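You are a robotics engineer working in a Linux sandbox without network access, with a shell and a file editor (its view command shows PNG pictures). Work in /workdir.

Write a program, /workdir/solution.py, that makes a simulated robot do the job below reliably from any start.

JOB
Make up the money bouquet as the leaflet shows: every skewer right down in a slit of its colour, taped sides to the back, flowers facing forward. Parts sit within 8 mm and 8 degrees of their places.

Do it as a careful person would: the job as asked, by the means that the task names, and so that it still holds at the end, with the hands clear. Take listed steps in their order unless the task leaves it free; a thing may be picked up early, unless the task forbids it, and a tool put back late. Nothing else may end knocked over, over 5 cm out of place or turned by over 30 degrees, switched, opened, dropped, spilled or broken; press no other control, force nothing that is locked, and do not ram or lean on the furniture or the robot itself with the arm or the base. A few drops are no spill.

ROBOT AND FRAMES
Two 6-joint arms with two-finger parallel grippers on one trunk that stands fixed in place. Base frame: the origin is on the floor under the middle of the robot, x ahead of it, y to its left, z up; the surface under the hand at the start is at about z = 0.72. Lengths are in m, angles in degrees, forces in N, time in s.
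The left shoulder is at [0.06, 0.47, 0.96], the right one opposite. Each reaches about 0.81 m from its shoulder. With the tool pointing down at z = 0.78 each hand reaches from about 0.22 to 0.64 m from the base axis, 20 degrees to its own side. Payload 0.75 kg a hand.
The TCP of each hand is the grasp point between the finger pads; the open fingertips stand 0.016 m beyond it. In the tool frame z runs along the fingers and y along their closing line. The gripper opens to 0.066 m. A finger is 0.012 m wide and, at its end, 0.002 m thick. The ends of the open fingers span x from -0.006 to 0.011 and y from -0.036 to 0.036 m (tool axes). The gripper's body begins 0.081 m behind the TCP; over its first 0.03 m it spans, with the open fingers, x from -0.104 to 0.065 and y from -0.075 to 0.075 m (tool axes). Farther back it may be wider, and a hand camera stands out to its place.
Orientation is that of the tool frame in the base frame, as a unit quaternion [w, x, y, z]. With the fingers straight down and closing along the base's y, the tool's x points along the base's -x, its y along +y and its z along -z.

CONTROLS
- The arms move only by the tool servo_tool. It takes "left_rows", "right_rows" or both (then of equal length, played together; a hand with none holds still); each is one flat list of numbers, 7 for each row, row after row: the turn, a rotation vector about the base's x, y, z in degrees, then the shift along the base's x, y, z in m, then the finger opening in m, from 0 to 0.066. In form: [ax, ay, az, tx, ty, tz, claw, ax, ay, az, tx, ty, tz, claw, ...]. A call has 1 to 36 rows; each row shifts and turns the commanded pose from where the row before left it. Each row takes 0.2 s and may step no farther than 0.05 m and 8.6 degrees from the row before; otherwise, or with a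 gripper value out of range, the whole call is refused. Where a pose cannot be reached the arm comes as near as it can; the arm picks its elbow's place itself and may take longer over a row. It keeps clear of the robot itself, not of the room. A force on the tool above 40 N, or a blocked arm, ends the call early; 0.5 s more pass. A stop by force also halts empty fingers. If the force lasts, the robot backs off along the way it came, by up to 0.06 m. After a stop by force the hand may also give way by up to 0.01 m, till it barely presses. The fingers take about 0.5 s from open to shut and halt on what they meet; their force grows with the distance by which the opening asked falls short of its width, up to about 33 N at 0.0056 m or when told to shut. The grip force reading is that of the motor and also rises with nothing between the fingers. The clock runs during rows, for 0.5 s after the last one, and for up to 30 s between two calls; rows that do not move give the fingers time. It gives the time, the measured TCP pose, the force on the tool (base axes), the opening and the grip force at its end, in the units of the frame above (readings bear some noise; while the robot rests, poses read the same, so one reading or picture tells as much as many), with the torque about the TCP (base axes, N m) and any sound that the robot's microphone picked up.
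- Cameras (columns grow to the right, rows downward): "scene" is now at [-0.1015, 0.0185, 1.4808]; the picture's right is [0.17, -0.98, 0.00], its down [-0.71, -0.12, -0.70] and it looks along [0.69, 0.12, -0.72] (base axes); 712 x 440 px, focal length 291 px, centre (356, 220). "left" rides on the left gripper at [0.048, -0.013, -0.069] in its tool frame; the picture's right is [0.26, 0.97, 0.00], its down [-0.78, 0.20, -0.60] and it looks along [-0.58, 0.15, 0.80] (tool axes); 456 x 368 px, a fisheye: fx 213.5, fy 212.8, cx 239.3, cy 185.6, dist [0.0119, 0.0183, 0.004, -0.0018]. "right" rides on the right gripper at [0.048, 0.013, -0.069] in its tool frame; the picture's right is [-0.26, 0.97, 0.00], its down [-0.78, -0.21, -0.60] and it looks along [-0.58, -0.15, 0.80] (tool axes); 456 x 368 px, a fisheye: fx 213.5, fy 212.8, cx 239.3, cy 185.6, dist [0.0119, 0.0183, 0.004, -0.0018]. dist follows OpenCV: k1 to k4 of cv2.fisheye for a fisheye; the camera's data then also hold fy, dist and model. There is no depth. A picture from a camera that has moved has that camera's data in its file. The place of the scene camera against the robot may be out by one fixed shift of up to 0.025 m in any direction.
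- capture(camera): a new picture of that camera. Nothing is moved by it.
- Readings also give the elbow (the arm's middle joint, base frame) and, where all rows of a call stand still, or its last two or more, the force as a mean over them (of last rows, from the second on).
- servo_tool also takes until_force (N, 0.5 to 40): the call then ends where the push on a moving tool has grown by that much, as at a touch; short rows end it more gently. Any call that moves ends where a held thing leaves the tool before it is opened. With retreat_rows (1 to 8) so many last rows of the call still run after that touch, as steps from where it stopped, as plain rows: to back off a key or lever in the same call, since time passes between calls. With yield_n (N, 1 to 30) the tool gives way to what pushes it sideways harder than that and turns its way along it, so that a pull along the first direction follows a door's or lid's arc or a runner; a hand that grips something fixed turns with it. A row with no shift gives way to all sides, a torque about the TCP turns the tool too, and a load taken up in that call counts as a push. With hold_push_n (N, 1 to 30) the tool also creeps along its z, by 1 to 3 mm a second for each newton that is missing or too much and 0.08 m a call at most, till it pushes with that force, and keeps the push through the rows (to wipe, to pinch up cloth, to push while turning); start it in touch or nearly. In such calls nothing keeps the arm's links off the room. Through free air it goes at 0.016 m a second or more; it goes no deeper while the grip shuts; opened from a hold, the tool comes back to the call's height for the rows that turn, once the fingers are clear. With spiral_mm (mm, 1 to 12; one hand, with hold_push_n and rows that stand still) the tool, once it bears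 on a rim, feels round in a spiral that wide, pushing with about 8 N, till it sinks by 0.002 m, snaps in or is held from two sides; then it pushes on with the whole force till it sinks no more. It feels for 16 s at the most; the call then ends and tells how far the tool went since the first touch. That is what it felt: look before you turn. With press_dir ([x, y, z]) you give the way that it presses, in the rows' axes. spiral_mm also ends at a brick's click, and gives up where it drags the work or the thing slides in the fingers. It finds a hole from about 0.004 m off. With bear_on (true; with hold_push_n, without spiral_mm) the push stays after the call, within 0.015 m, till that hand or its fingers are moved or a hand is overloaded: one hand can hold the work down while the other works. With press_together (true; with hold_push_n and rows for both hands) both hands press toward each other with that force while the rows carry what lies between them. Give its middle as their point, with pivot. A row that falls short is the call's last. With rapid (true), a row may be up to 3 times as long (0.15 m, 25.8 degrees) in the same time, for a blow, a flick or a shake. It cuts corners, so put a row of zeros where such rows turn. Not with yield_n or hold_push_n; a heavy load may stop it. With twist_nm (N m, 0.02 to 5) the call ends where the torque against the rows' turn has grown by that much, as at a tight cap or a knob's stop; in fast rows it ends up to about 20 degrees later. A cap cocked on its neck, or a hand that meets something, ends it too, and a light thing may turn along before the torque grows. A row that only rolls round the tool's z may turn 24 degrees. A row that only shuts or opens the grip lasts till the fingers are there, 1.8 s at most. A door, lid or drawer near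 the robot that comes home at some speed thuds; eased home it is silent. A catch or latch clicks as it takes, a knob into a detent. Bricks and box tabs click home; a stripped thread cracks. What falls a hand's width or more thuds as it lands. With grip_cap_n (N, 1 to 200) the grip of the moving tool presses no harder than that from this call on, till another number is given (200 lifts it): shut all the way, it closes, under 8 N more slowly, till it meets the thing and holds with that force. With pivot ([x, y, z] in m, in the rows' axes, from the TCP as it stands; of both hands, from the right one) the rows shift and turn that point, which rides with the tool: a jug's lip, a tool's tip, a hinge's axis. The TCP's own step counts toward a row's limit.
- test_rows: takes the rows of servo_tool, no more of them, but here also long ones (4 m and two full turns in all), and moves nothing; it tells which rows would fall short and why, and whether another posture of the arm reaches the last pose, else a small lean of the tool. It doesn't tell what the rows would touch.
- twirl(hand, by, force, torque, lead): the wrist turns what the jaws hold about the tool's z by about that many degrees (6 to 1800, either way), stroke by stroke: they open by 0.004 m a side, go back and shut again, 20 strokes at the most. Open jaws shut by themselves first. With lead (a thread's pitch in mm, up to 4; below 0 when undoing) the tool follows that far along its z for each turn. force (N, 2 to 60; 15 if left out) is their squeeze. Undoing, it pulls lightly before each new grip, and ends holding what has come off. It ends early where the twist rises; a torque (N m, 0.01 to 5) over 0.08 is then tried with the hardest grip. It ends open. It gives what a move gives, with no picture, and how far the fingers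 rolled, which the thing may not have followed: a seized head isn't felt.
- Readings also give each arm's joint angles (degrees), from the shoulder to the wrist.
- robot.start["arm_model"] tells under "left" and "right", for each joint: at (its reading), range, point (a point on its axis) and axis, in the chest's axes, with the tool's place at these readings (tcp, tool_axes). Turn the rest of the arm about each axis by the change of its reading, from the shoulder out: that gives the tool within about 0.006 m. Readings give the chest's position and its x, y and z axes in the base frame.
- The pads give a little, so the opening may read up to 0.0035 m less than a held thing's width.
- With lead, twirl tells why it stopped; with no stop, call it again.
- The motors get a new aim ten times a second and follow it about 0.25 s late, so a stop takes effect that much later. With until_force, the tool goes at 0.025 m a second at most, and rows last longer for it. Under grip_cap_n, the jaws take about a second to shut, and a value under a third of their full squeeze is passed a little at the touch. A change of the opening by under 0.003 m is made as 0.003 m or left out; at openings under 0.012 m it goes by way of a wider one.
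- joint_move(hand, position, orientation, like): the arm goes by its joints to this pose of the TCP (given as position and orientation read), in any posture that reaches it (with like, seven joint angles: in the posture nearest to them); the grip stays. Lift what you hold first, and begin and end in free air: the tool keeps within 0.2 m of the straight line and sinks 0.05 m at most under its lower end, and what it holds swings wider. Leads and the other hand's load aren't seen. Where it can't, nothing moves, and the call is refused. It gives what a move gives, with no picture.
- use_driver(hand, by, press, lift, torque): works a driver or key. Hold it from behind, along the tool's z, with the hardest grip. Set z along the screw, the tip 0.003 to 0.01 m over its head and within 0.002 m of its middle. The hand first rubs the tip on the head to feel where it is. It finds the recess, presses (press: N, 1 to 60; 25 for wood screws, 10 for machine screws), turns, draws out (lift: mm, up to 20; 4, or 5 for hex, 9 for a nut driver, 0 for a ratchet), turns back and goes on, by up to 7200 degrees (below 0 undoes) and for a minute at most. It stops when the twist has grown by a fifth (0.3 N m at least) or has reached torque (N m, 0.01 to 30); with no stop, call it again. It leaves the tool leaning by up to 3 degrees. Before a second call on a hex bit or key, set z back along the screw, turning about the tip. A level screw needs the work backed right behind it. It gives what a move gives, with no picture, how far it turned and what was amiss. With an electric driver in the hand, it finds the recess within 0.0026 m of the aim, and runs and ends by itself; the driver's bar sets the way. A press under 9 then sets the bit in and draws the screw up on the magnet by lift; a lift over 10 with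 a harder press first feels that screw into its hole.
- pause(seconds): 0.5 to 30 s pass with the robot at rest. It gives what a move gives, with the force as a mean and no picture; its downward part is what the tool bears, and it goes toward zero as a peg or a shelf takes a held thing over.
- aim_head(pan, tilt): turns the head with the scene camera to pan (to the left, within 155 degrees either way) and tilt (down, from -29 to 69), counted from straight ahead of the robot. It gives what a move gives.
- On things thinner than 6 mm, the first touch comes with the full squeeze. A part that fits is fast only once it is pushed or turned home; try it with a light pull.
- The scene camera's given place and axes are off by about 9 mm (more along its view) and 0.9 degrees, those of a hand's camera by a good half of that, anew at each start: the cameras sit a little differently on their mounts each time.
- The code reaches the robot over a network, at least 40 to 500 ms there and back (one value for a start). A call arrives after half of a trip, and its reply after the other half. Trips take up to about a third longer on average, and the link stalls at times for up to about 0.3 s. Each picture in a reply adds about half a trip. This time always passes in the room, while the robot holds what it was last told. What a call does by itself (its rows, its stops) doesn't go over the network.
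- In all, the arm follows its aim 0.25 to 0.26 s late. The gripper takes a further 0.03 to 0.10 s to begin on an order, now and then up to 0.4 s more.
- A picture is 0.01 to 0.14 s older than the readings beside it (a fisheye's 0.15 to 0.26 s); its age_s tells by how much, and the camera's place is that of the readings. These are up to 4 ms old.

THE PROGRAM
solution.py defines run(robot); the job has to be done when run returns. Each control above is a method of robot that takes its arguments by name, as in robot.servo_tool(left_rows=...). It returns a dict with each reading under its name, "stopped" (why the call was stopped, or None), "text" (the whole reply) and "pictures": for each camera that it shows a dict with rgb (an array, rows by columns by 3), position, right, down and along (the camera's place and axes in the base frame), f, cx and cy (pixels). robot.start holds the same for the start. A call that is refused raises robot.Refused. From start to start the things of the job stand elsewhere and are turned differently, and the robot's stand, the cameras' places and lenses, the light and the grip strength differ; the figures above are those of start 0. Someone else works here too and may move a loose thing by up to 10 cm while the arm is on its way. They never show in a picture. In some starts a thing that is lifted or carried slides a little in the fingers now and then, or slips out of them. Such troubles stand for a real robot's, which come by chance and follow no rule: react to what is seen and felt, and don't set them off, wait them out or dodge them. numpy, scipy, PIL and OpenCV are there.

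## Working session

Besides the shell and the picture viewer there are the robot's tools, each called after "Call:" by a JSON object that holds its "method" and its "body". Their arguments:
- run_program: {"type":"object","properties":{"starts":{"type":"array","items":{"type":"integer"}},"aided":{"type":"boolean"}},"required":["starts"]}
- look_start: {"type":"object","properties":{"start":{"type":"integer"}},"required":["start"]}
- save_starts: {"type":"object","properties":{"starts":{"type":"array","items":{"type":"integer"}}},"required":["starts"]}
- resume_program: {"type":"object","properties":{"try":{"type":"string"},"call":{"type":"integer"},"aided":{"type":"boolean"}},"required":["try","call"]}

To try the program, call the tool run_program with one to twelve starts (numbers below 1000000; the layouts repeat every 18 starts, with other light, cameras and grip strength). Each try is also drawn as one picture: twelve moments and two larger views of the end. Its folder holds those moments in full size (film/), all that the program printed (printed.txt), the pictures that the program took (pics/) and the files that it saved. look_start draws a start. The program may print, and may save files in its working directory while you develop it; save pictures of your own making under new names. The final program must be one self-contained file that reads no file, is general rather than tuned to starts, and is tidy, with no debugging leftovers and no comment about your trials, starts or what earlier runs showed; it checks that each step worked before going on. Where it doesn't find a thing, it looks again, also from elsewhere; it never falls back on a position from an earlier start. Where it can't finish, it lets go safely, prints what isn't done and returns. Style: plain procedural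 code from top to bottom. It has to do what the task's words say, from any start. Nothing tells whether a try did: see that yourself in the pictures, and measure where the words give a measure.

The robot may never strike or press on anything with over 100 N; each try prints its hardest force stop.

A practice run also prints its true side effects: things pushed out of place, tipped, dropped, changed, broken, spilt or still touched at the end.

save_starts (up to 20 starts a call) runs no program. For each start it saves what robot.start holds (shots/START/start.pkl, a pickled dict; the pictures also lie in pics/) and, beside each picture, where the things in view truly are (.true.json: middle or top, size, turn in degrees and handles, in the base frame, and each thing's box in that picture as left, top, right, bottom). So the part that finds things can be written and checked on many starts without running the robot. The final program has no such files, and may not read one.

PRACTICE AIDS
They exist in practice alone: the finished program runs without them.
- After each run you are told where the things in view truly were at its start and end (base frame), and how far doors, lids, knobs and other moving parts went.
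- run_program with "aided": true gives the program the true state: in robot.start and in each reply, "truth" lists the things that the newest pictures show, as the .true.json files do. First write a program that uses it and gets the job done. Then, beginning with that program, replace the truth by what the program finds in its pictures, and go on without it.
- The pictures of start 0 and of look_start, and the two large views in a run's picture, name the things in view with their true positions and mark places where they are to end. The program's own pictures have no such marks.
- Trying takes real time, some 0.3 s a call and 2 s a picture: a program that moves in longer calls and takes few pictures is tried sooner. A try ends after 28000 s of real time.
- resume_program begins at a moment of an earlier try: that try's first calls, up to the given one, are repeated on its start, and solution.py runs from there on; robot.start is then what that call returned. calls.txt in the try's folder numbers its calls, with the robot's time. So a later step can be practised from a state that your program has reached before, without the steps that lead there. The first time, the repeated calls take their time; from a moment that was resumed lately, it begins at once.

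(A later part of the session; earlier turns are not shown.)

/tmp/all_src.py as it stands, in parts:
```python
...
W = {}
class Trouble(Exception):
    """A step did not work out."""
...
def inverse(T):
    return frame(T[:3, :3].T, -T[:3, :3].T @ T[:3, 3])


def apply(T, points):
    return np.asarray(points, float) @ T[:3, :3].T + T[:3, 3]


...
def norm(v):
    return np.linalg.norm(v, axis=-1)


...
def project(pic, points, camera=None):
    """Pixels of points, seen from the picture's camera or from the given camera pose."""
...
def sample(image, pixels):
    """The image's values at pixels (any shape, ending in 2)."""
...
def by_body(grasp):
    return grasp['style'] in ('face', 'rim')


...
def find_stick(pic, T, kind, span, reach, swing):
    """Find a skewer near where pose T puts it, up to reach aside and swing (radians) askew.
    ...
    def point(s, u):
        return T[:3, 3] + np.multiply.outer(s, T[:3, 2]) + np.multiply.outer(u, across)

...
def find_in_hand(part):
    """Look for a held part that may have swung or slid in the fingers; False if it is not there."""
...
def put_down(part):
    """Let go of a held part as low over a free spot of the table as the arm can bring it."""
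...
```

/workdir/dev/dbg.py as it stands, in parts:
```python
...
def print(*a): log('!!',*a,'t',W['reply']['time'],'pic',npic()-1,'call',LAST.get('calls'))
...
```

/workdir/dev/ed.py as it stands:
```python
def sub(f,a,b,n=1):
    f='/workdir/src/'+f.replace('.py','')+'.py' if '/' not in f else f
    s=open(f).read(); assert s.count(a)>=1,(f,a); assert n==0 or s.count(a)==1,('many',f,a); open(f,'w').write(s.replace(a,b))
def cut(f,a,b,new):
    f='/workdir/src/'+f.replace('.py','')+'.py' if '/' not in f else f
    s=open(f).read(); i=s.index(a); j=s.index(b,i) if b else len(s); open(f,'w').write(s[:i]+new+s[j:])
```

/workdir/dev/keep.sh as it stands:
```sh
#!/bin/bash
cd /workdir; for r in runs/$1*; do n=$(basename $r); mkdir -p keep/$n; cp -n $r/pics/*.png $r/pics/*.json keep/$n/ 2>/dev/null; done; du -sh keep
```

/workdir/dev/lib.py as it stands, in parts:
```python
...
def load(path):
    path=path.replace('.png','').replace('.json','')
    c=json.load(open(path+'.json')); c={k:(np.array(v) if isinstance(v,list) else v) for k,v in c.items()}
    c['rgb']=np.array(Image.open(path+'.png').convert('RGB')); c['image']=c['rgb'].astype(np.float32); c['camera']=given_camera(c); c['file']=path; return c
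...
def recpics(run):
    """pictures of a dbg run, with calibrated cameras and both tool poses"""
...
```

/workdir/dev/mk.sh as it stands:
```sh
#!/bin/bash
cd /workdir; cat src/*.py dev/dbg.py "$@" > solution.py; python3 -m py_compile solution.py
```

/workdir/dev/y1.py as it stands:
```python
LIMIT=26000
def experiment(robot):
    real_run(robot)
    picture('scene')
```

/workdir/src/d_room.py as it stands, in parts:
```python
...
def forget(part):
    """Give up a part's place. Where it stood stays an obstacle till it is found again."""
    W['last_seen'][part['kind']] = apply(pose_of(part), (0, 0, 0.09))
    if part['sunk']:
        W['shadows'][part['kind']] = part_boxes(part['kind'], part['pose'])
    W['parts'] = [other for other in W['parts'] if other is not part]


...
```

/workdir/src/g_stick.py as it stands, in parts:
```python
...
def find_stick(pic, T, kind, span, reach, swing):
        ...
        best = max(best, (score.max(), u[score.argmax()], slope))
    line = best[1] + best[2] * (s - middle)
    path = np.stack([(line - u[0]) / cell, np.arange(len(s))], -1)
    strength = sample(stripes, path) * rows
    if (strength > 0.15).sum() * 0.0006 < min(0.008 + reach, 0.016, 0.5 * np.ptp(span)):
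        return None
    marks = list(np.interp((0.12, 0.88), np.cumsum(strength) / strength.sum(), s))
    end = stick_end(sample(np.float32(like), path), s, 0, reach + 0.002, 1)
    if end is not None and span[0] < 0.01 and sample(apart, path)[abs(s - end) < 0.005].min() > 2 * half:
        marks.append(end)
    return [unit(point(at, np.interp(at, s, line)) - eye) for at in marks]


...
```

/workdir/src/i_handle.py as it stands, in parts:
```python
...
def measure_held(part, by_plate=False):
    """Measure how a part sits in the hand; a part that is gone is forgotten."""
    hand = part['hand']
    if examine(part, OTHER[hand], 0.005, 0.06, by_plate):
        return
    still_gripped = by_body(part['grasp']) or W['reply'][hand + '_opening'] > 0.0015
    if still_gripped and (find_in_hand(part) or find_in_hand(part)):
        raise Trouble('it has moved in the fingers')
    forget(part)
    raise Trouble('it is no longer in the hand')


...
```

View /workdir/pics/z.png

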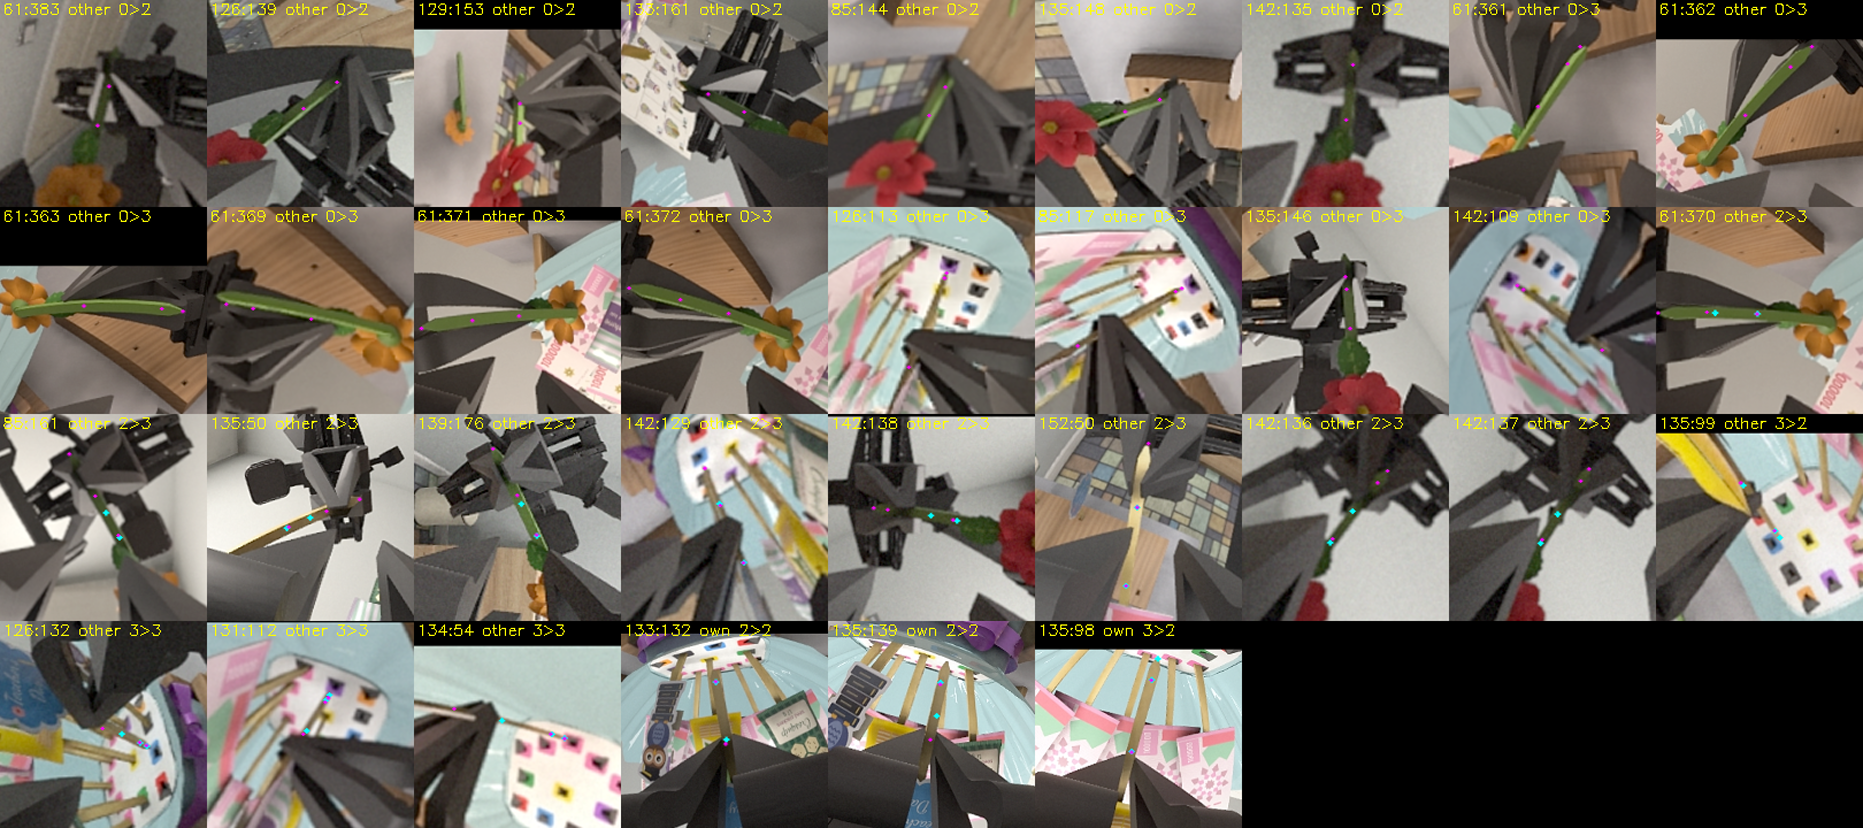

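```bash
cd /workdir && cat > dev/e25.py <<'E'
exec(open('/workdir/dev/lib.py').read())
for run,ns in (('039_start61',(361,362,363,369,370,371,372)),('056_start135',(50,146)),('056_start142',(136,137,138)),('040_start85',(161,)),('056_start139',(176,)),('056_start152',(50,))):
    P=recpics(run); REC,w=pickle.load(open('/workdir/runs/%s/rec.pkl'%run,'rb'))
    for r in REC:
        if r[0]!='find' or r[1] not in ns: continue
        p=dict(P[r[1]]); e=p['extra']; W.update(parts=e['parts'],plate=e['plate'],motors=e['motors'])
        T,kind,span,reach,swing=r[3:8]; p['camera']=r[2]
        new=find_stick(p,T,kind,span,reach,swing); Q=inverse(T); eye=apply(Q,r[2][:3,3]); way=Q[:3,:3]@new[-1]
        print(run[9:],r[1],len(new),'end %.1f'%(1000*(eye[2]-way[2]*(eye[:2]@way[:2])/norm(way[:2])**2)),end=' | ')
E
OPENBLAS_NUM_THREADS=1 python3 dev/e25.py; echo; grep -h "pic 13[3-8]-\|pic 13[3-8] " runs/056_start142/log.txt | cut -c1-170; grep -h "pic 14[4-6]-" runs/056_start135/log.txt | cut -c1-170
```

```text
61 361 3 end 1.2 | 61 362 3 end -2.2 | 61 363 3 end -1.1 | 61 369 3 end -5.8 | 61 370 3 end -16.0 | 61 371 3 end -16.0 | 61 372 3 end -13.6 | 135 50 3 end 3.2 | 135 146 3 end 17.0 | 142 136 3 end 0.2 | 142 137 3 end -0.4 | 142 138 3 end -1.0 | 85 161 3 end -1.0 | 139 176 3 end -1.6 | 152 50 3 end -2.8 | 
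  glance r True pic 133 rot [-0.4 -0. ] tip [-0.   0.2  0. ] sd 1.5 0.7 3 true-est [-2.4  0.9  0.2] tilt 90/90 yaw 161
  examine l True pic 134-138 135x rot [-2.  -2.3] tip [ 2.8 -0.6  0.1] sd 1.3 5.0 2222 true-est [1.  0.1 1. ] tilt 53/55 yaw -146
  examine l True pic 145-149 145x 146x 148x rot [ 0.6 -0.1] tip [-1.4  2.4  0. ] sd 0.9 5.0 22 true-est [-0.4  0.3  1. ] tilt 45/46 yaw 174
```

```bash
cd /workdir && cat > /tmp/edit.py <<'E'
exec(open('/workdir/dev/ed.py').read())
sub('g_stick','''    if end is not None and span[0] < 0.01 and sample(apart, path)[abs(s - end) < 0.005].min() > 2 * half:
''','''    # Against the dark fingers, the edge of a shadow could pass for the point.
    apart *= sample(pic['clear'], project(pic, points)) > 1
    if end is not None and span[0] < 0.01 and sample(apart, path)[abs(s - end) < 0.005].min() > 2 * half:
''')
sub('i_handle','''    """Measure how a part sits in the hand; a part that is gone is forgotten."""
''','''    """Measure how a part sits in the hand. One that is gone is forgotten; one that cannot be made out is put down."""
''')
sub('i_handle','''    still_gripped = by_body(part['grasp']) or W['reply'][hand + '_opening'] > 0.0015
    if still_gripped and (find_in_hand(part) or find_in_hand(part)):
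        raise Trouble('it has moved in the fingers')
    forget(part)
    raise Trouble('it is no longer in the hand')
''','''    if not by_body(part['grasp']) and W['reply'][hand + '_opening'] < 0.0015:
        forget(part)
        raise Trouble('it is no longer in the hand')
    if find_in_hand(part) or find_in_hand(part):
        raise Trouble('it has moved in the fingers')
    put_down(part)
    raise Trouble('it cannot be made out in the hand')
''')
E
python3 /tmp/edit.py; OPENBLAS_NUM_THREADS=1 python3 dev/e25.py | tr '|' '\n' | awk '{printf "%s ", $3}'; echo; grep -n "^def lose" -A9 src/d_room.py; grep -n "lose(" -B8 -A6 src/b_move.py | cut -c1-170; grep -n "^def travel" -A34 src/d_room.py | cut -c1-170
```

```text
2 2 2 2 2 2 2 2 2 2 2 2 2 2 2  
90:def lose(part):
91-    """Note that a part has left the fingers: it stays in the slit or rack that it stood in, or else it has fallen."""
92-    hand = part['hand']
93-    if not part['sunk']:
94-        forget(part)
95-    part['hand'] = None
96-    let_go(hand, part['grasp']['claw'], 0.03 * bool(part['sunk']))
97-    raise Trouble('it has slipped out of the fingers')
98-
99-
44-    for first in range(0, len(rows), 36):
45-        flat = [float(value) for row in rows[first:first + 36] for value in row]
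46-        reply = W['robot'].servo_tool(**{hand + '_rows': flat}, **options)
47-        take_reply(reply)
48-        if reply['stopped'] or any('out of reach' in key for key in reply):
49-            W['command'][hand] = W['motors'][hand]
50-            by_joints(hand, joints(hand))
51-            if 'left the tool' in (reply['stopped'] or '') and held(hand):
52:                lose(held(hand))
53-            return False
54-    if len(commands):
55-        W['command'][hand] = commands[-1]
56-    return True
57-
58-
285:def travel(hand, goal):
286-    """Take the arm to a posture round the obstacles."""
287-    margins = ((0.032, 0.35), (0.025, 0.2), (0.018, 0.2), (0.015, 0.15), (0.012, 0.1))[0 if held(hand) else 1:]
288-    for attempt in range(3):
289-        lead_in = edging(hand, goal)[::-1] if attempt else [goal]
290-        for margin, slope in margins[attempt:]:
291-            path = find_path(hand, lead_in[0], margin, slope)
292-            if path:
293-                if (run_path(hand, path) and (len(lead_in) == 1 or follow(hand, lead_in[1:], 0.012))
294-                        and abs(joints(hand) - goal).max() < 0.1):
295-                    return
296-                break
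297-        step_aside(hand)
298-    raise Trouble('no free way for the %s arm' % hand)
```

```bash
cd /workdir && cat src/*.py > solution.py && python3 dev/static.py && mkdir -p bak/058 && cp -r src bak/058/ && bash dev/mk.sh dev/y1.py && python3 -c "import ast;ast.parse(open('solution.py').read())" && df -h /workdir | tail -1
```

```text
unused top ['run'] dups []
lines 2454 longest 139
[]
/dev/vda        252G   14G   68G  17% /
```

Call:
{"method": "run_program", "body": {"starts": [190,183,188,184,192,193,194,195,196,197,208,185], "aided": true}}

```text
start 190: the program ran to its end; ended at 2842 s after 1163 calls; force stops 0; side effects: none; picture: runs/058_start190/film.png
truly, at the start (base frame, m): banknote on a skewer middle [0.342, 0.155, 0.849], turned -90.0 degrees; banknote on a skewer middle [0.402, 0.2, 0.849], turned -90.0 degrees; banknote on a skewer middle [0.462, 0.155, 0.849], turned -90.0 degrees; banknote on a skewer middle [0.522, 0.2, 0.849], turned -90.0 degrees; banknote on a skewer middle [0.582, 0.155, 0.849], turned -90.0 degrees; yellow wafers on a skewer middle [0.578, -0.305, 0.82], turned -90.0 degrees; green crackers on a skewer middle [0.538, -0.38, 0.809], turned -90.0 degrees; purple sweet on a skewer middle [0.498, -0.305, 0.818], turned -90.0 degrees; blue greeting on a skewer middle [0.464, -0.38, 0.792], turned -90.0 degrees; black owl on a skewer middle [0.424, -0.305, 0.798], turned -90.0 degrees; red silk daisy middle [0.29, -0.244, 0.728], turned -30.0 degrees; orange silk daisy middle [0.378, 0.027, 0.728], turned -179.0 degrees; wrapped foot with marked slits middle [0.536, -0.08, 0.868], turned -90.0 degrees; pink thank-you topper middle [0.426, 0.356, 0.78], turned -90.0 degrees; purple sweet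 carton middle [0.32, 0.36, 0.755], turned -90.0 degrees; bouquet leaflet middle [0.786, -0.08, 1.069], turned -90.0 degrees
truly, at the end (base frame, m): banknote on a skewer middle [0.542, -0.08, 0.885], turned -91.0 degrees; banknote on a skewer middle [0.534, -0.034, 0.881], turned -87.0 degrees; banknote on a skewer middle [0.533, -0.126, 0.881], turned -94.0 degrees; banknote on a skewer middle [0.525, 0.008, 0.872], turned -84.0 degrees; banknote on a skewer middle [0.523, -0.169, 0.872], turned -98.0 degrees; yellow wafers on a skewer middle [0.481, -0.081, 0.859], turned -91.0 degrees; green crackers on a skewer middle [0.482, -0.023, 0.843], turned -90.0 degrees; purple sweet on a skewer middle [0.48, -0.138, 0.852], turned -91.0 degrees; blue greeting on a skewer middle [0.453, -0.063, 0.828], turned -93.0 degrees; black owl on a skewer middle [0.451, -0.106, 0.833], turned -86.0 degrees; red silk daisy middle [0.453, -0.024, 0.816], turned -102.0 degrees; orange silk daisy middle [0.451, -0.136, 0.816], turned -79.0 degrees; pink thank-you topper middle [0.426, 0.356, 0.78], turned -90.0 degrees; purple sweet carton middle [0.32, 0.43, 0.755], turned -90.0 degrees; purple sweet carton middle [0.32, 0.5, 0.755], turned -90.0 degrees; purple sweet carton middle [0.32, 0.36, 0.755], turned -90.0 degrees

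start 183: the program ran to its end; ended at 2937 s after 1253 calls; force stops 0; side effects: none; picture: runs/058_start183/film.png
truly, at the start (base frame, m): banknote on a skewer middle [0.342, 0.105, 0.849], turned -90.0 degrees; banknote on a skewer middle [0.402, 0.15, 0.849], turned -90.0 degrees; banknote on a skewer middle [0.462, 0.105, 0.849], turned -90.0 degrees; banknote on a skewer middle [0.522, 0.15, 0.849], turned -90.0 degrees; banknote on a skewer middle [0.582, 0.105, 0.849], turned -90.0 degrees; yellow wafers on a skewer middle [0.577, -0.355, 0.82], turned -90.0 degrees; green crackers on a skewer middle [0.538, -0.43, 0.809], turned -90.0 degrees; purple sweet on a skewer middle [0.497, -0.355, 0.818], turned -90.0 degrees; blue greeting on a skewer middle [0.464, -0.43, 0.792], turned -90.0 degrees; black owl on a skewer middle [0.424, -0.355, 0.798], turned -90.0 degrees; red silk daisy middle [0.346, -0.274, 0.728], turned 32.0 degrees; orange silk daisy middle [0.337, -0.087, 0.728], turned -164.0 degrees; green cracker carton middle [0.41, 0.675, 0.764], turned -90.0 degrees; yellow wafer carton middle [0.33, 0.675, 0.764], turned -90.0 degrees; green cracker carton middle [0.41, 0.758, 0.764], turned -90.0 degrees; purple sweet carton middle [0.32, 0.52, 0.755], turned -90.0 degrees
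truly, at the end (base frame, m): banknote on a skewer middle [0.542, -0.13, 0.885], turned -90.0 degrees; banknote on a skewer middle [0.534, -0.083, 0.881], turned -87.0 degrees; banknote on a skewer middle [0.534, -0.175, 0.881], turned -93.0 degrees; banknote on a skewer middle [0.525, -0.041, 0.872], turned -83.0 degrees; banknote on a skewer middle [0.525, -0.218, 0.872], turned -97.0 degrees; yellow wafers on a skewer middle [0.481, -0.131, 0.859], turned -90.0 degrees; green crackers on a skewer middle [0.48, -0.073, 0.843], turned -90.0 degrees; purple sweet on a skewer middle [0.481, -0.188, 0.852], turned -90.0 degrees; blue greeting on a skewer middle [0.453, -0.113, 0.828], turned -92.0 degrees; black owl on a skewer middle [0.452, -0.156, 0.833], turned -85.0 degrees; red silk daisy middle [0.453, -0.074, 0.816], turned -101.0 degrees; orange silk daisy middle [0.453, -0.185, 0.815], turned -78.0 degrees; purple sweet carton middle [0.32, 0.45, 0.755], turned -90.0 degrees; purple sweet carton middle [0.32, 0.52, 0.755], turned -90.0 degrees; purple sweet carton middle [0.32, 0.38, 0.755], turned -90.0 degrees; pink thank-you topper middle [0.426, 0.306, 0.78], turned -90.0 degrees

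start 188: the program ran to its end; ended at 2767 s after 1234 calls; force stops 0; side effects: none; picture: runs/058_start188/film.png
truly, at the start (base frame, m): banknote on a skewer middle [0.292, 0.305, 0.849], turned -90.0 degrees; banknote on a skewer middle [0.352, 0.35, 0.849], turned -90.0 degrees; banknote on a skewer middle [0.412, 0.305, 0.849], turned -90.0 degrees; banknote on a skewer middle [0.472, 0.35, 0.849], turned -90.0 degrees; banknote on a skewer middle [0.532, 0.305, 0.849], turned -90.0 degrees; yellow wafers on a skewer middle [0.527, -0.155, 0.82], turned -90.0 degrees; green crackers on a skewer middle [0.488, -0.23, 0.809], turned -90.0 degrees; purple sweet on a skewer middle [0.447, -0.155, 0.818], turned -90.0 degrees; blue greeting on a skewer middle [0.414, -0.23, 0.792], turned -90.0 degrees; black owl on a skewer middle [0.374, -0.155, 0.798], turned -90.0 degrees; red silk daisy middle [0.298, -0.048, 0.725], turned -130.0 degrees; orange silk daisy middle [0.305, -0.054, 0.728], turned 109.0 degrees; wrapped foot with marked slits middle [0.485, 0.07, 0.868], turned -90.0 degrees; bouquet leaflet middle [0.736, 0.07, 1.069], turned -90.0 degrees
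truly, at the end (base frame, m): banknote on a skewer middle [0.492, 0.069, 0.885], turned -90.0 degrees; banknote on a skewer middle [0.484, 0.115, 0.881], turned -87.0 degrees; banknote on a skewer middle [0.484, 0.023, 0.881], turned -93.0 degrees; banknote on a skewer middle [0.473, 0.158, 0.873], turned -83.0 degrees; banknote on a skewer middle [0.475, -0.019, 0.872], turned -97.0 degrees; yellow wafers on a skewer middle [0.431, 0.068, 0.859], turned -90.0 degrees; green crackers on a skewer middle [0.431, 0.126, 0.843], turned -90.0 degrees; purple sweet on a skewer middle [0.433, 0.011, 0.852], turned -90.0 degrees; blue greeting on a skewer middle [0.403, 0.086, 0.828], turned -92.0 degrees; black owl on a skewer middle [0.402, 0.042, 0.833], turned -86.0 degrees; red silk daisy middle [0.403, 0.124, 0.816], turned -101.0 degrees; orange silk daisy middle [0.403, 0.014, 0.815], turned -78.0 degrees; pink thank-you topper middle [0.376, 0.506, 0.78], turned -90.0 degrees; purple sweet carton middle [0.27, 0.51, 0.755], turned -90.0 degrees; purple sweet carton middle [0.27, 0.58, 0.755], turned -90.0 degrees; purple sweet carton middle [0.27, 0.65, 0.755], turned -90.0 degrees

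start 184: the program ran to its end; ended at 2414 s after 1178 calls; force stops 1, the hardest at 40 N; side effects: none; picture: runs/058_start184/film.png
truly, at the start (base frame, m): banknote on a skewer middle [0.292, 0.205, 0.849], turned -90.0 degrees; banknote on a skewer middle [0.352, 0.25, 0.849], turned -90.0 degrees; banknote on a skewer middle [0.412, 0.205, 0.849], turned -90.0 degrees; banknote on a skewer middle [0.472, 0.25, 0.849], turned -90.0 degrees; banknote on a skewer middle [0.532, 0.205, 0.849], turned -90.0 degrees; yellow wafers on a skewer middle [0.527, -0.255, 0.82], turned -90.0 degrees; green crackers on a skewer middle [0.488, -0.33, 0.809], turned -90.0 degrees; purple sweet on a skewer middle [0.447, -0.255, 0.818], turned -90.0 degrees; blue greeting on a skewer middle [0.414, -0.33, 0.792], turned -90.0 degrees; black owl on a skewer middle [0.374, -0.255, 0.798], turned -90.0 degrees; red silk daisy middle [0.321, -0.336, 0.762], turned 121.0 degrees; orange silk daisy middle [0.305, -0.007, 0.728], turned -176.0 degrees; wrapped foot with marked slits middle [0.485, -0.03, 0.868], turned -90.0 degrees; pink thank-you topper middle [0.376, 0.406, 0.78], turned -90.0 degrees
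truly, at the end (base frame, m): banknote on a skewer middle [0.492, -0.03, 0.885], turned -90.0 degrees; banknote on a skewer middle [0.484, 0.017, 0.881], turned -87.0 degrees; banknote on a skewer middle [0.484, -0.075, 0.881], turned -93.0 degrees; banknote on a skewer middle [0.475, 0.059, 0.872], turned -83.0 degrees; banknote on a skewer middle [0.475, -0.118, 0.872], turned -97.0 degrees; yellow wafers on a skewer middle [0.431, -0.031, 0.859], turned -90.0 degrees; green crackers on a skewer middle [0.431, 0.027, 0.843], turned -90.0 degrees; purple sweet on a skewer middle [0.431, -0.088, 0.852], turned -90.0 degrees; blue greeting on a skewer middle [0.403, -0.013, 0.828], turned -92.0 degrees; black owl on a skewer middle [0.402, -0.056, 0.833], turned -85.0 degrees; red silk daisy middle [0.403, 0.026, 0.816], turned -101.0 degrees; orange silk daisy middle [0.403, -0.085, 0.815], turned -78.0 degrees; pink thank-you topper middle [0.376, 0.406, 0.78], turned -90.0 degrees; purple sweet carton middle [0.27, 0.48, 0.755], turned -90.0 degrees; purple sweet carton middle [0.27, 0.41, 0.755], turned -90.0 degrees; purple sweet carton middle [0.27, 0.55, 0.755], turned -90.0 degrees

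start 192: the program ran to its end; ended at 2823 s after 1326 calls; force stops 1, the hardest at 40 N; side effects: none; picture: runs/058_start192/film.png
truly, at the start (base frame, m): banknote on a skewer middle [0.292, 0.255, 0.849], turned -90.0 degrees; banknote on a skewer middle [0.352, 0.3, 0.849], turned -90.0 degrees; banknote on a skewer middle [0.412, 0.255, 0.849], turned -90.0 degrees; banknote on a skewer middle [0.472, 0.3, 0.849], turned -90.0 degrees; banknote on a skewer middle [0.532, 0.255, 0.849], turned -90.0 degrees; yellow wafers on a skewer middle [0.527, -0.205, 0.82], turned -90.0 degrees; green crackers on a skewer middle [0.488, -0.28, 0.809], turned -90.0 degrees; purple sweet on a skewer middle [0.447, -0.205, 0.818], turned -90.0 degrees; blue greeting on a skewer middle [0.414, -0.28, 0.792], turned -90.0 degrees; black owl on a skewer middle [0.374, -0.205, 0.798], turned -90.0 degrees; red silk daisy middle [0.293, 0.009, 0.728], turned -118.0 degrees; orange silk daisy middle [0.298, -0.066, 0.728], turned -99.0 degrees; wrapped foot with marked slits middle [0.485, 0.02, 0.868], turned -90.0 degrees; bouquet leaflet middle [0.743, 0.019, 1.069], turned -90.0 degrees
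truly, at the end (base frame, m): banknote on a skewer middle [0.492, 0.018, 0.885], turned -91.0 degrees; banknote on a skewer middle [0.484, 0.065, 0.881], turned -87.0 degrees; banknote on a skewer middle [0.483, -0.027, 0.881], turned -94.0 degrees; banknote on a skewer middle [0.475, 0.108, 0.872], turned -84.0 degrees; banknote on a skewer middle [0.473, -0.069, 0.872], turned -98.0 degrees; yellow wafers on a skewer middle [0.431, 0.019, 0.859], turned -91.0 degrees; green crackers on a skewer middle [0.431, 0.077, 0.843], turned -90.0 degrees; purple sweet on a skewer middle [0.429, -0.038, 0.852], turned -91.0 degrees; blue greeting on a skewer middle [0.403, 0.036, 0.828], turned -93.0 degrees; black owl on a skewer middle [0.401, -0.007, 0.833], turned -86.0 degrees; red silk daisy middle [0.403, 0.075, 0.816], turned -102.0 degrees; orange silk daisy middle [0.402, -0.036, 0.815], turned -79.0 degrees; pink thank-you topper middle [0.376, 0.456, 0.78], turned -90.0 degrees; purple sweet carton middle [0.27, 0.46, 0.755], turned -90.0 degrees; purple sweet carton middle [0.27, 0.53, 0.755], turned -90.0 degrees; purple sweet carton middle [0.27, 0.6, 0.755], turned -90.0 degrees

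start 193: the program ran to its end; ended at 2317 s after 1158 calls; force stops 0; side effects: none; picture: runs/058_start193/film.png
truly, at the start (base frame, m): banknote on a skewer middle [0.292, 0.255, 0.849], turned -90.0 degrees; banknote on a skewer middle [0.352, 0.3, 0.849], turned -90.0 degrees; banknote on a skewer middle [0.412, 0.255, 0.849], turned -90.0 degrees; banknote on a skewer middle [0.472, 0.3, 0.849], turned -90.0 degrees; banknote on a skewer middle [0.532, 0.255, 0.849], turned -90.0 degrees; yellow wafers on a skewer middle [0.527, -0.205, 0.82], turned -90.0 degrees; green crackers on a skewer middle [0.488, -0.28, 0.809], turned -90.0 degrees; purple sweet on a skewer middle [0.447, -0.205, 0.818], turned -90.0 degrees; blue greeting on a skewer middle [0.415, -0.28, 0.792], turned -90.0 degrees; black owl on a skewer middle [0.374, -0.205, 0.798], turned -90.0 degrees; red silk daisy middle [0.293, -0.092, 0.728], turned -179.0 degrees; orange silk daisy middle [0.365, -0.302, 0.751], turned 116.0 degrees; wrapped foot with marked slits middle [0.485, 0.02, 0.868], turned -90.0 degrees; pink thank-you topper middle [0.376, 0.456, 0.78], turned -90.0 degrees; bouquet leaflet middle [0.736, 0.02, 1.069], turned -90.0 degrees; purple sweet carton middle [0.27, 0.46, 0.755], turned -90.0 degrees
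truly, at the end (base frame, m): banknote on a skewer middle [0.492, 0.02, 0.885], turned -90.0 degrees; banknote on a skewer middle [0.484, 0.067, 0.881], turned -87.0 degrees; banknote on a skewer middle [0.484, -0.025, 0.881], turned -93.0 degrees; banknote on a skewer middle [0.475, 0.109, 0.872], turned -83.0 degrees; banknote on a skewer middle [0.475, -0.068, 0.872], turned -97.0 degrees; yellow wafers on a skewer middle [0.431, 0.019, 0.859], turned -90.0 degrees; green crackers on a skewer middle [0.431, 0.077, 0.843], turned -90.0 degrees; purple sweet on a skewer middle [0.431, -0.038, 0.852], turned -90.0 degrees; blue greeting on a skewer middle [0.403, 0.037, 0.828], turned -92.0 degrees; black owl on a skewer middle [0.402, -0.006, 0.833], turned -85.0 degrees; red silk daisy middle [0.403, 0.076, 0.816], turned -101.0 degrees; orange silk daisy middle [0.403, -0.035, 0.815], turned -78.0 degrees; pink thank-you topper middle [0.376, 0.456, 0.78], turned -90.0 degrees; purple sweet carton middle [0.27, 0.46, 0.755], turned -90.0 degrees; purple sweet carton middle [0.27, 0.53, 0.755], turned -90.0 degrees; purple sweet carton middle [0.27, 0.6, 0.755], turned -90.0 degrees

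start 194: the program ran to its end; ended at 3116 s after 1324 calls; force stops 0; side effects: none; picture: runs/058_start194/film.png
truly, at the start (base frame, m): banknote on a skewer middle [0.292, 0.105, 0.849], turned -90.0 degrees; banknote on a skewer middle [0.352, 0.15, 0.849], turned -90.0 degrees; banknote on a skewer middle [0.412, 0.105, 0.849], turned -90.0 degrees; banknote on a skewer middle [0.472, 0.15, 0.849], turned -90.0 degrees; banknote on a skewer middle [0.532, 0.105, 0.849], turned -90.0 degrees; yellow wafers on a skewer middle [0.527, -0.355, 0.82], turned -90.0 degrees; green crackers on a skewer middle [0.488, -0.43, 0.809], turned -90.0 degrees; purple sweet on a skewer middle [0.447, -0.355, 0.818], turned -90.0 degrees; blue greeting on a skewer middle [0.414, -0.43, 0.792], turned -90.0 degrees; black owl on a skewer middle [0.374, -0.355, 0.798], turned -90.0 degrees; red silk daisy middle [0.313, -0.285, 0.728], turned -118.0 degrees; orange silk daisy middle [0.262, -0.183, 0.728], turned 55.0 degrees; wrapped foot with marked slits middle [0.485, -0.13, 0.868], turned -90.0 degrees; pink thank-you topper middle [0.376, 0.306, 0.78], turned -90.0 degrees; purple sweet carton middle [0.27, 0.31, 0.755], turned -90.0 degrees; bouquet leaflet middle [0.736, -0.133, 1.069], turned -92.0 degrees
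truly, at the end (base frame, m): banknote on a skewer middle [0.492, -0.13, 0.885], turned -90.0 degrees; banknote on a skewer middle [0.484, -0.084, 0.881], turned -87.0 degrees; banknote on a skewer middle [0.484, -0.176, 0.881], turned -93.0 degrees; banknote on a skewer middle [0.474, -0.042, 0.872], turned -83.0 degrees; banknote on a skewer middle [0.475, -0.219, 0.872], turned -97.0 degrees; yellow wafers on a skewer middle [0.431, -0.131, 0.859], turned -90.0 degrees; green crackers on a skewer middle [0.431, -0.073, 0.843], turned -89.0 degrees; purple sweet on a skewer middle [0.431, -0.189, 0.852], turned -90.0 degrees; blue greeting on a skewer middle [0.403, -0.114, 0.828], turned -92.0 degrees; black owl on a skewer middle [0.402, -0.157, 0.833], turned -85.0 degrees; red silk daisy middle [0.403, -0.075, 0.816], turned -101.0 degrees; orange silk daisy middle [0.403, -0.186, 0.815], turned -78.0 degrees; purple sweet carton middle [0.27, 0.45, 0.755], turned -90.0 degrees; pink thank-you topper middle [0.376, 0.306, 0.78], turned -90.0 degrees; purple sweet carton middle [0.27, 0.52, 0.755], turned -90.0 degrees; purple sweet carton middle [0.27, 0.38, 0.755], turned -90.0 degrees

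start 195: the program ran to its end; ended at 2520 s after 1164 calls; force stops 0; side effects: none; picture: runs/058_start195/film.png
truly, at the start (base frame, m): banknote on a skewer middle [0.292, 0.155, 0.849], turned -90.0 degrees; banknote on a skewer middle [0.352, 0.2, 0.849], turned -90.0 degrees; banknote on a skewer middle [0.412, 0.155, 0.849], turned -90.0 degrees; banknote on a skewer middle [0.472, 0.2, 0.849], turned -90.0 degrees; banknote on a skewer middle [0.532, 0.155, 0.849], turned -90.0 degrees; yellow wafers on a skewer middle [0.527, -0.305, 0.82], turned -90.0 degrees; green crackers on a skewer middle [0.488, -0.38, 0.809], turned -90.0 degrees; purple sweet on a skewer middle [0.447, -0.305, 0.818], turned -90.0 degrees; blue greeting on a skewer middle [0.414, -0.38, 0.792], turned -90.0 degrees; black owl on a skewer middle [0.374, -0.305, 0.798], turned -90.0 degrees; red silk daisy middle [0.282, -0.197, 0.728], turned 164.0 degrees; orange silk daisy middle [0.309, 0.056, 0.728], turned -71.0 degrees; wrapped foot with marked slits middle [0.485, -0.08, 0.868], turned -90.0 degrees; pink thank-you topper middle [0.376, 0.356, 0.78], turned -90.0 degrees; purple sweet carton middle [0.27, 0.36, 0.755], turned -90.0 degrees; bouquet leaflet middle [0.736, -0.08, 1.069], turned -90.0 degrees
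truly, at the end (base frame, m): banknote on a skewer middle [0.492, -0.078, 0.885], turned -90.0 degrees; banknote on a skewer middle [0.484, -0.034, 0.881], turned -87.0 degrees; banknote on a skewer middle [0.484, -0.126, 0.881], turned -94.0 degrees; banknote on a skewer middle [0.475, 0.009, 0.872], turned -83.0 degrees; banknote on a skewer middle [0.474, -0.168, 0.872], turned -97.0 degrees; yellow wafers on a skewer middle [0.431, -0.081, 0.859], turned -90.0 degrees; green crackers on a skewer middle [0.432, -0.023, 0.843], turned -90.0 degrees; purple sweet on a skewer middle [0.43, -0.138, 0.852], turned -91.0 degrees; blue greeting on a skewer middle [0.403, -0.063, 0.828], turned -92.0 degrees; black owl on a skewer middle [0.401, -0.106, 0.833], turned -86.0 degrees; red silk daisy middle [0.403, -0.024, 0.816], turned -102.0 degrees; orange silk daisy middle [0.402, -0.137, 0.817], turned -78.0 degrees; pink thank-you topper middle [0.376, 0.356, 0.78], turned -90.0 degrees; purple sweet carton middle [0.27, 0.43, 0.755], turned -90.0 degrees; purple sweet carton middle [0.27, 0.5, 0.755], turned -90.0 degrees; purple sweet carton middle [0.27, 0.36, 0.755], turned -90.0 degrees

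start 196: the program ran to its end; ended at 2513 s after 1120 calls; force stops 0; side effects: none; picture: runs/058_start196/film.png
truly, at the start (base frame, m): banknote on a skewer middle [0.342, 0.255, 0.849], turned -90.0 degrees; banknote on a skewer middle [0.402, 0.3, 0.849], turned -90.0 degrees; banknote on a skewer middle [0.462, 0.255, 0.849], turned -90.0 degrees; banknote on a skewer middle [0.522, 0.3, 0.849], turned -90.0 degrees; banknote on a skewer middle [0.582, 0.255, 0.849], turned -90.0 degrees; yellow wafers on a skewer middle [0.577, -0.205, 0.82], turned -90.0 degrees; green crackers on a skewer middle [0.538, -0.28, 0.809], turned -90.0 degrees; purple sweet on a skewer middle [0.497, -0.205, 0.818], turned -90.0 degrees; blue greeting on a skewer middle [0.464, -0.28, 0.792], turned -90.0 degrees; black owl on a skewer middle [0.424, -0.205, 0.798], turned -90.0 degrees; red silk daisy middle [0.639, -0.331, 0.728], turned 161.0 degrees; orange silk daisy middle [0.299, -0.156, 0.728], turned 88.0 degrees; wrapped foot with marked slits middle [0.535, 0.02, 0.868], turned -90.0 degrees; pink thank-you topper middle [0.426, 0.456, 0.78], turned -90.0 degrees; purple sweet carton middle [0.32, 0.46, 0.755], turned -90.0 degrees
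truly, at the end (base frame, m): banknote on a skewer middle [0.542, 0.021, 0.885], turned -90.0 degrees; banknote on a skewer middle [0.534, 0.067, 0.881], turned -87.0 degrees; banknote on a skewer middle [0.534, -0.025, 0.881], turned -93.0 degrees; banknote on a skewer middle [0.525, 0.109, 0.872], turned -83.0 degrees; banknote on a skewer middle [0.525, -0.068, 0.872], turned -97.0 degrees; yellow wafers on a skewer middle [0.481, 0.019, 0.859], turned -90.0 degrees; green crackers on a skewer middle [0.48, 0.077, 0.843], turned -90.0 degrees; purple sweet on a skewer middle [0.48, -0.038, 0.852], turned -90.0 degrees; blue greeting on a skewer middle [0.453, 0.037, 0.828], turned -92.0 degrees; black owl on a skewer middle [0.452, -0.006, 0.833], turned -85.0 degrees; red silk daisy middle [0.453, 0.076, 0.816], turned -101.0 degrees; orange silk daisy middle [0.453, -0.035, 0.815], turned -78.0 degrees; pink thank-you topper middle [0.426, 0.456, 0.78], turned -90.0 degrees; purple sweet carton middle [0.32, 0.46, 0.755], turned -90.0 degrees; purple sweet carton middle [0.32, 0.53, 0.755], turned -90.0 degrees; purple sweet carton middle [0.32, 0.6, 0.755], turned -90.0 degrees

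start 197: the program ran to its end; ended at 2744 s after 1322 calls; force stops 0; side effects: none; picture: runs/058_start197/film.png
truly, at the start (base frame, m): banknote on a skewer middle [0.292, 0.105, 0.849], turned -90.0 degrees; banknote on a skewer middle [0.352, 0.15, 0.849], turned -90.0 degrees; banknote on a skewer middle [0.412, 0.105, 0.849], turned -90.0 degrees; banknote on a skewer middle [0.472, 0.15, 0.849], turned -90.0 degrees; banknote on a skewer middle [0.532, 0.105, 0.849], turned -90.0 degrees; yellow wafers on a skewer middle [0.528, -0.355, 0.82], turned -90.0 degrees; green crackers on a skewer middle [0.488, -0.43, 0.809], turned -90.0 degrees; purple sweet on a skewer middle [0.448, -0.355, 0.818], turned -90.0 degrees; blue greeting on a skewer middle [0.414, -0.43, 0.792], turned -90.0 degrees; black owl on a skewer middle [0.374, -0.355, 0.798], turned -90.0 degrees; red silk daisy middle [0.293, -0.385, 0.762], turned 124.0 degrees; orange silk daisy middle [0.301, -0.269, 0.728], turned 102.0 degrees; wrapped foot with marked slits middle [0.486, -0.13, 0.868], turned -90.0 degrees; pink thank-you topper middle [0.376, 0.306, 0.78], turned -90.0 degrees; purple sweet carton middle [0.27, 0.31, 0.755], turned -90.0 degrees; bouquet leaflet middle [0.736, -0.13, 1.069], turned -90.0 degrees
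truly, at the end (base frame, m): banknote on a skewer middle [0.492, -0.129, 0.885], turned -90.0 degrees; banknote on a skewer middle [0.484, -0.083, 0.881], turned -87.0 degrees; banknote on a skewer middle [0.484, -0.175, 0.881], turned -93.0 degrees; banknote on a skewer middle [0.475, -0.041, 0.872], turned -83.0 degrees; banknote on a skewer middle [0.475, -0.218, 0.872], turned -97.0 degrees; yellow wafers on a skewer middle [0.432, -0.13, 0.859], turned -90.0 degrees; green crackers on a skewer middle [0.431, -0.073, 0.843], turned -90.0 degrees; purple sweet on a skewer middle [0.432, -0.188, 0.852], turned -90.0 degrees; blue greeting on a skewer middle [0.403, -0.113, 0.828], turned -92.0 degrees; black owl on a skewer middle [0.402, -0.156, 0.833], turned -85.0 degrees; red silk daisy middle [0.403, -0.074, 0.816], turned -101.0 degrees; orange silk daisy middle [0.403, -0.185, 0.815], turned -78.0 degrees; purple sweet carton middle [0.27, 0.45, 0.755], turned -90.0 degrees; pink thank-you topper middle [0.376, 0.306, 0.78], turned -90.0 degrees; purple sweet carton middle [0.27, 0.52, 0.755], turned -90.0 degrees; purple sweet carton middle [0.27, 0.38, 0.755], turned -90.0 degrees

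start 208: the program ran to its end; ended at 2368 s after 1233 calls; force stops 0; side effects: none; picture: runs/058_start208/film.png
truly, at the start (base frame, m): banknote on a skewer middle [0.342, 0.155, 0.849], turned -90.0 degrees; banknote on a skewer middle [0.402, 0.2, 0.849], turned -90.0 degrees; banknote on a skewer middle [0.462, 0.155, 0.849], turned -90.0 degrees; banknote on a skewer middle [0.522, 0.2, 0.849], turned -90.0 degrees; banknote on a skewer middle [0.582, 0.155, 0.849], turned -90.0 degrees; yellow wafers on a skewer middle [0.577, -0.305, 0.82], turned -90.0 degrees; green crackers on a skewer middle [0.538, -0.38, 0.809], turned -90.0 degrees; purple sweet on a skewer middle [0.497, -0.305, 0.818], turned -90.0 degrees; blue greeting on a skewer middle [0.464, -0.38, 0.792], turned -90.0 degrees; black owl on a skewer middle [0.424, -0.305, 0.798], turned -90.0 degrees; red silk daisy middle [0.29, -0.244, 0.728], turned -30.0 degrees; orange silk daisy middle [0.378, 0.027, 0.728], turned -179.0 degrees; wrapped foot with marked slits middle [0.535, -0.08, 0.868], turned -90.0 degrees; pink thank-you topper middle [0.426, 0.356, 0.78], turned -90.0 degrees; purple sweet carton middle [0.32, 0.36, 0.755], turned -90.0 degrees; purple sweet carton middle [0.32, 0.43, 0.755], turned -90.0 degrees
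truly, at the end (base frame, m): banknote on a skewer middle [0.542, -0.081, 0.885], turned -90.0 degrees; banknote on a skewer middle [0.534, -0.033, 0.881], turned -87.0 degrees; banknote on a skewer middle [0.534, -0.125, 0.881], turned -93.0 degrees; banknote on a skewer middle [0.525, 0.009, 0.872], turned -83.0 degrees; banknote on a skewer middle [0.525, -0.168, 0.872], turned -97.0 degrees; yellow wafers on a skewer middle [0.481, -0.081, 0.859], turned -90.0 degrees; green crackers on a skewer middle [0.481, -0.023, 0.843], turned -90.0 degrees; purple sweet on a skewer middle [0.481, -0.138, 0.852], turned -90.0 degrees; blue greeting on a skewer middle [0.453, -0.063, 0.828], turned -92.0 degrees; black owl on a skewer middle [0.452, -0.106, 0.833], turned -85.0 degrees; red silk daisy middle [0.453, -0.024, 0.816], turned -101.0 degrees; orange silk daisy middle [0.453, -0.135, 0.815], turned -78.0 degrees; pink thank-you topper middle [0.426, 0.356, 0.78], turned -90.0 degrees; purple sweet carton middle [0.32, 0.43, 0.755], turned -90.0 degrees; purple sweet carton middle [0.32, 0.5, 0.755], turned -90.0 degrees; purple sweet carton middle [0.32, 0.36, 0.755], turned -90.0 degrees

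start 185: the program ran to its end; ended at 2625 s after 1097 calls; force stops 0; side effects: none; picture: runs/058_start185/film.png
truly, at the start (base frame, m): banknote on a skewer middle [0.342, 0.255, 0.849], turned -90.0 degrees; banknote on a skewer middle [0.402, 0.3, 0.849], turned -90.0 degrees; banknote on a skewer middle [0.462, 0.255, 0.849], turned -90.0 degrees; banknote on a skewer middle [0.522, 0.3, 0.849], turned -90.0 degrees; banknote on a skewer middle [0.582, 0.255, 0.849], turned -90.0 degrees; yellow wafers on a skewer middle [0.578, -0.205, 0.82], turned -90.0 degrees; green crackers on a skewer middle [0.538, -0.28, 0.809], turned -90.0 degrees; purple sweet on a skewer middle [0.498, -0.205, 0.818], turned -90.0 degrees; blue greeting on a skewer middle [0.464, -0.28, 0.792], turned -90.0 degrees; black owl on a skewer middle [0.424, -0.205, 0.798], turned -90.0 degrees; red silk daisy middle [0.263, -0.122, 0.728], turned 16.0 degrees; orange silk daisy middle [0.338, -0.092, 0.728], turned -144.0 degrees; wrapped foot with marked slits middle [0.535, 0.02, 0.868], turned -90.0 degrees; pink thank-you topper middle [0.425, 0.456, 0.78], turned -90.0 degrees; purple sweet carton middle [0.32, 0.46, 0.755], turned -90.0 degrees
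truly, at the end (base frame, m): banknote on a skewer middle [0.542, 0.019, 0.885], turned -91.0 degrees; banknote on a skewer middle [0.534, 0.066, 0.881], turned -87.0 degrees; banknote on a skewer middle [0.533, -0.026, 0.881], turned -94.0 degrees; banknote on a skewer middle [0.525, 0.108, 0.872], turned -84.0 degrees; banknote on a skewer middle [0.523, -0.069, 0.872], turned -98.0 degrees; yellow wafers on a skewer middle [0.481, 0.019, 0.859], turned -91.0 degrees; green crackers on a skewer middle [0.481, 0.077, 0.843], turned -90.0 degrees; purple sweet on a skewer middle [0.48, -0.038, 0.852], turned -91.0 degrees; blue greeting on a skewer middle [0.453, 0.037, 0.828], turned -93.0 degrees; black owl on a skewer middle [0.451, -0.006, 0.833], turned -86.0 degrees; red silk daisy middle [0.453, 0.076, 0.816], turned -102.0 degrees; orange silk daisy middle [0.452, -0.036, 0.816], turned -78.0 degrees; pink thank-you topper middle [0.425, 0.456, 0.78], turned -90.0 degrees; purple sweet carton middle [0.32, 0.46, 0.755], turned -90.0 degrees; purple sweet carton middle [0.32, 0.53, 0.755], turned -90.0 degrees; purple sweet carton middle [0.32, 0.6, 0.755], turned -90.0 degrees
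```

```bash
cd /workdir && bash dev/keep.sh 058 >/dev/null 2>&1; grep -H "^!!\|^STOPPED" runs/058_*/log.txt | grep -v "bouquet is made\|servo_tool None" | cut -c10-190; cat src/*.py > solution.py && python3 dev/static.py && diff -r src bak/058/src && echo same
```

```text
start184/log.txt:STOPPED 2172.5 servo_tool stopped in row 4 (left hand): the force on the tool passed its limit at 40 N (the readings are from after the stop); the commanded pose is
start184/log.txt:!! orange slit: the hand met something t 2176.2 pic 151 call 1071
start192/log.txt:!! yellow slit: the slit is out of reach t 1366.8 pic 98 call 640
start192/log.txt:STOPPED 2146.6 servo_tool stopped in row 5 (right hand): the force on the tool passed its limit at 40 N (the readings are from after the stop); the commanded pose i
start192/log.txt:!! red slit: the fingers closed on nothing t 2287.7 pic 150 call 1082
start192/log.txt:!! red slit: it is not where it was t 2308.0 pic 153 call 1095
start197/log.txt:!! red slit: it is not where it was t 2296.7 pic 147 call 1104
unused top ['run'] dups []
lines 2454 longest 139
[]
same
```

```bash
cd /workdir && grep -B3 -A3 "^STOPPED 2172" runs/058_start184/log.txt | cut -c1-330; echo; grep -B3 -A2 "^STOPPED 2146" runs/058_start192/log.txt | cut -c1-300; grep -n "^def home_in" -A22 src/b_move.py | cut -d- -f2- | cut -c1-160
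```

```text
 PICK orange daisy ('left', 5.6, 'edge(s68,p-180,u) > face(s100,a60,f)')
  jm l True 1.1s [  1.3   7.4  -5.1 -10.8  11.3  22. ] err [-0.1 -0.6  0.3  8.4 -0.1 -8.5] None
  glance l True pic 151 rot [ 0. -0.] tip [ 0.4  0.1 -3.8] sd 1.5 0.7 3 true-est [1.2 3.6 0.7] tilt 90/90 yaw -176
STOPPED 2172.5 servo_tool stopped in row 4 (left hand): the force on the tool passed its limit at 40 N (the readings are from after the stop); the commanded pose is now the measured one [] call 1068
!! orange slit: the hand met something t 2176.2 pic 151 call 1071
  examine r True pic 152-153 rot [-0.1 -0.1] tip [-1.   0.   3.3] sd 0.5 0.6 33 true-est [1.4 0.4 1.9] tilt 90/90 yaw -176
 PICK orange daisy ('left', 6.0, 'tips(s47,p170,u<0,0>) > face(s100,a75,u)')

  examine r True pic 141-142 rot [-0.  0.] tip [-0.3  2.9 -0. ] sd 0.4 6.0 22 true-est [5.8 0.7 2. ] tilt 1/0 yaw -90
 PICK greeting ('right', 1.2, 'front(s57,p35,u)')
  grip r 0.0048 32.6
STOPPED 2146.6 servo_tool stopped in row 5 (right hand): the force on the tool passed its limit at 40 N (the readings are from after the stop); the commanded pose is now the measured one [] call 1006
  mv r t 2147.5 to [ 412.7 -284.2  803.5] err [ -1.4  -0.5 -12.4] [ 0.2  2.  -0. ] F [4.8, 1.1, -2.5] w 0.0048 STOP
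  slide to 18: -27 -26 -20 -9 0 9 15 17 aside [ 0.6 -0.2]
140:def home_in(hand, T, heading, distances, point=(0, 0, 0), within=0.001):
    """Bring a point of the tool to its place in pose T by way of stops at these distances before it; gives the miss.

    The joints' friction stays the same as long as they keep going one way, so each step can correct the last.
    """
    for stop in (*distances, 0, 0, 0, 0):
        miss = apply(T, point) - stop * heading - apply(tool(hand), point)
        along = miss @ heading
        if not stop and norm(miss - along * heading) < within and along < 1.5 * within:
            break
        creep(hand, 0.8 * (miss - along * heading) + 0.9 * max(along, 0.3 * along) * heading, point,
              rotvec(T[:3, :3] @ tool(hand)[:3, :3].T) * (0.7 if stop > 0.003 else 0))
    note_trim(hand)
    return apply(tool(hand), point) - apply(T, point)


def note_trim(hand):
    """Take the command as the right one for where the arm now stands free."""
    error = W['command'][hand] - command_for(hand, joints(hand), W['way'][hand])
    W['trim'][hand] = np.clip(W['trim'][hand] + error, -0.02, 0.02)


def grip(hand, opening, **options):
```

```bash
cd /workdir && for f in runs/03[89]*/log.txt runs/04[02]*/log.txt runs/05[68]*/log.txt; do awk -v f=$f '/PICK .*daisy/{g=$6; p=1; next} p&&/^!!/{print substr(f,6,12), g, "FAIL", $4,$5,$6,$7; p=0} p&&/^ (PASS|PUT)/{print substr(f,6,12), g, "ok"; p=0}' $f; done > /tmp/picks.txt; awk '{split($2,a,","); k=a[1]; n[k]++; if($3=="FAIL")b[k]++} END{for(k in n) print k, n[k], b[k]+0}' /tmp/picks.txt | sort | tr '\n' ';'; echo; grep "s68" /tmp/picks.txt | tr '\n' ';'
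```

```text
'edge(s18 25 0;'edge(s28 5 1;'edge(s38 12 0;'edge(s48 11 0;'edge(s58 11 0;'edge(s68 9 1;'tips(s15 5 1;'tips(s31 1 0;'tips(s47 1 0;'tips(s51 1 0;'tips(s55 3 0;'tips(s63 14 4;FAIL 53 0;
039_start66/ 'edge(s68,p-180,u) ok;039_start68/ 'edge(s68,p-180,u) ok;039_start70/ 'edge(s68,p-180,u) ok;056_start137 'edge(s68,p-180,u) ok;056_start142 'edge(s68,p-180,u) ok;058_start184 'edge(s68,p-180,u) FAIL the hand met something;058_start192 'edge(s68,p-180,u) ok;058_start193 'edge(s68,p160,u) ok;058_start194 'edge(s68,p-180,u) ok;
```

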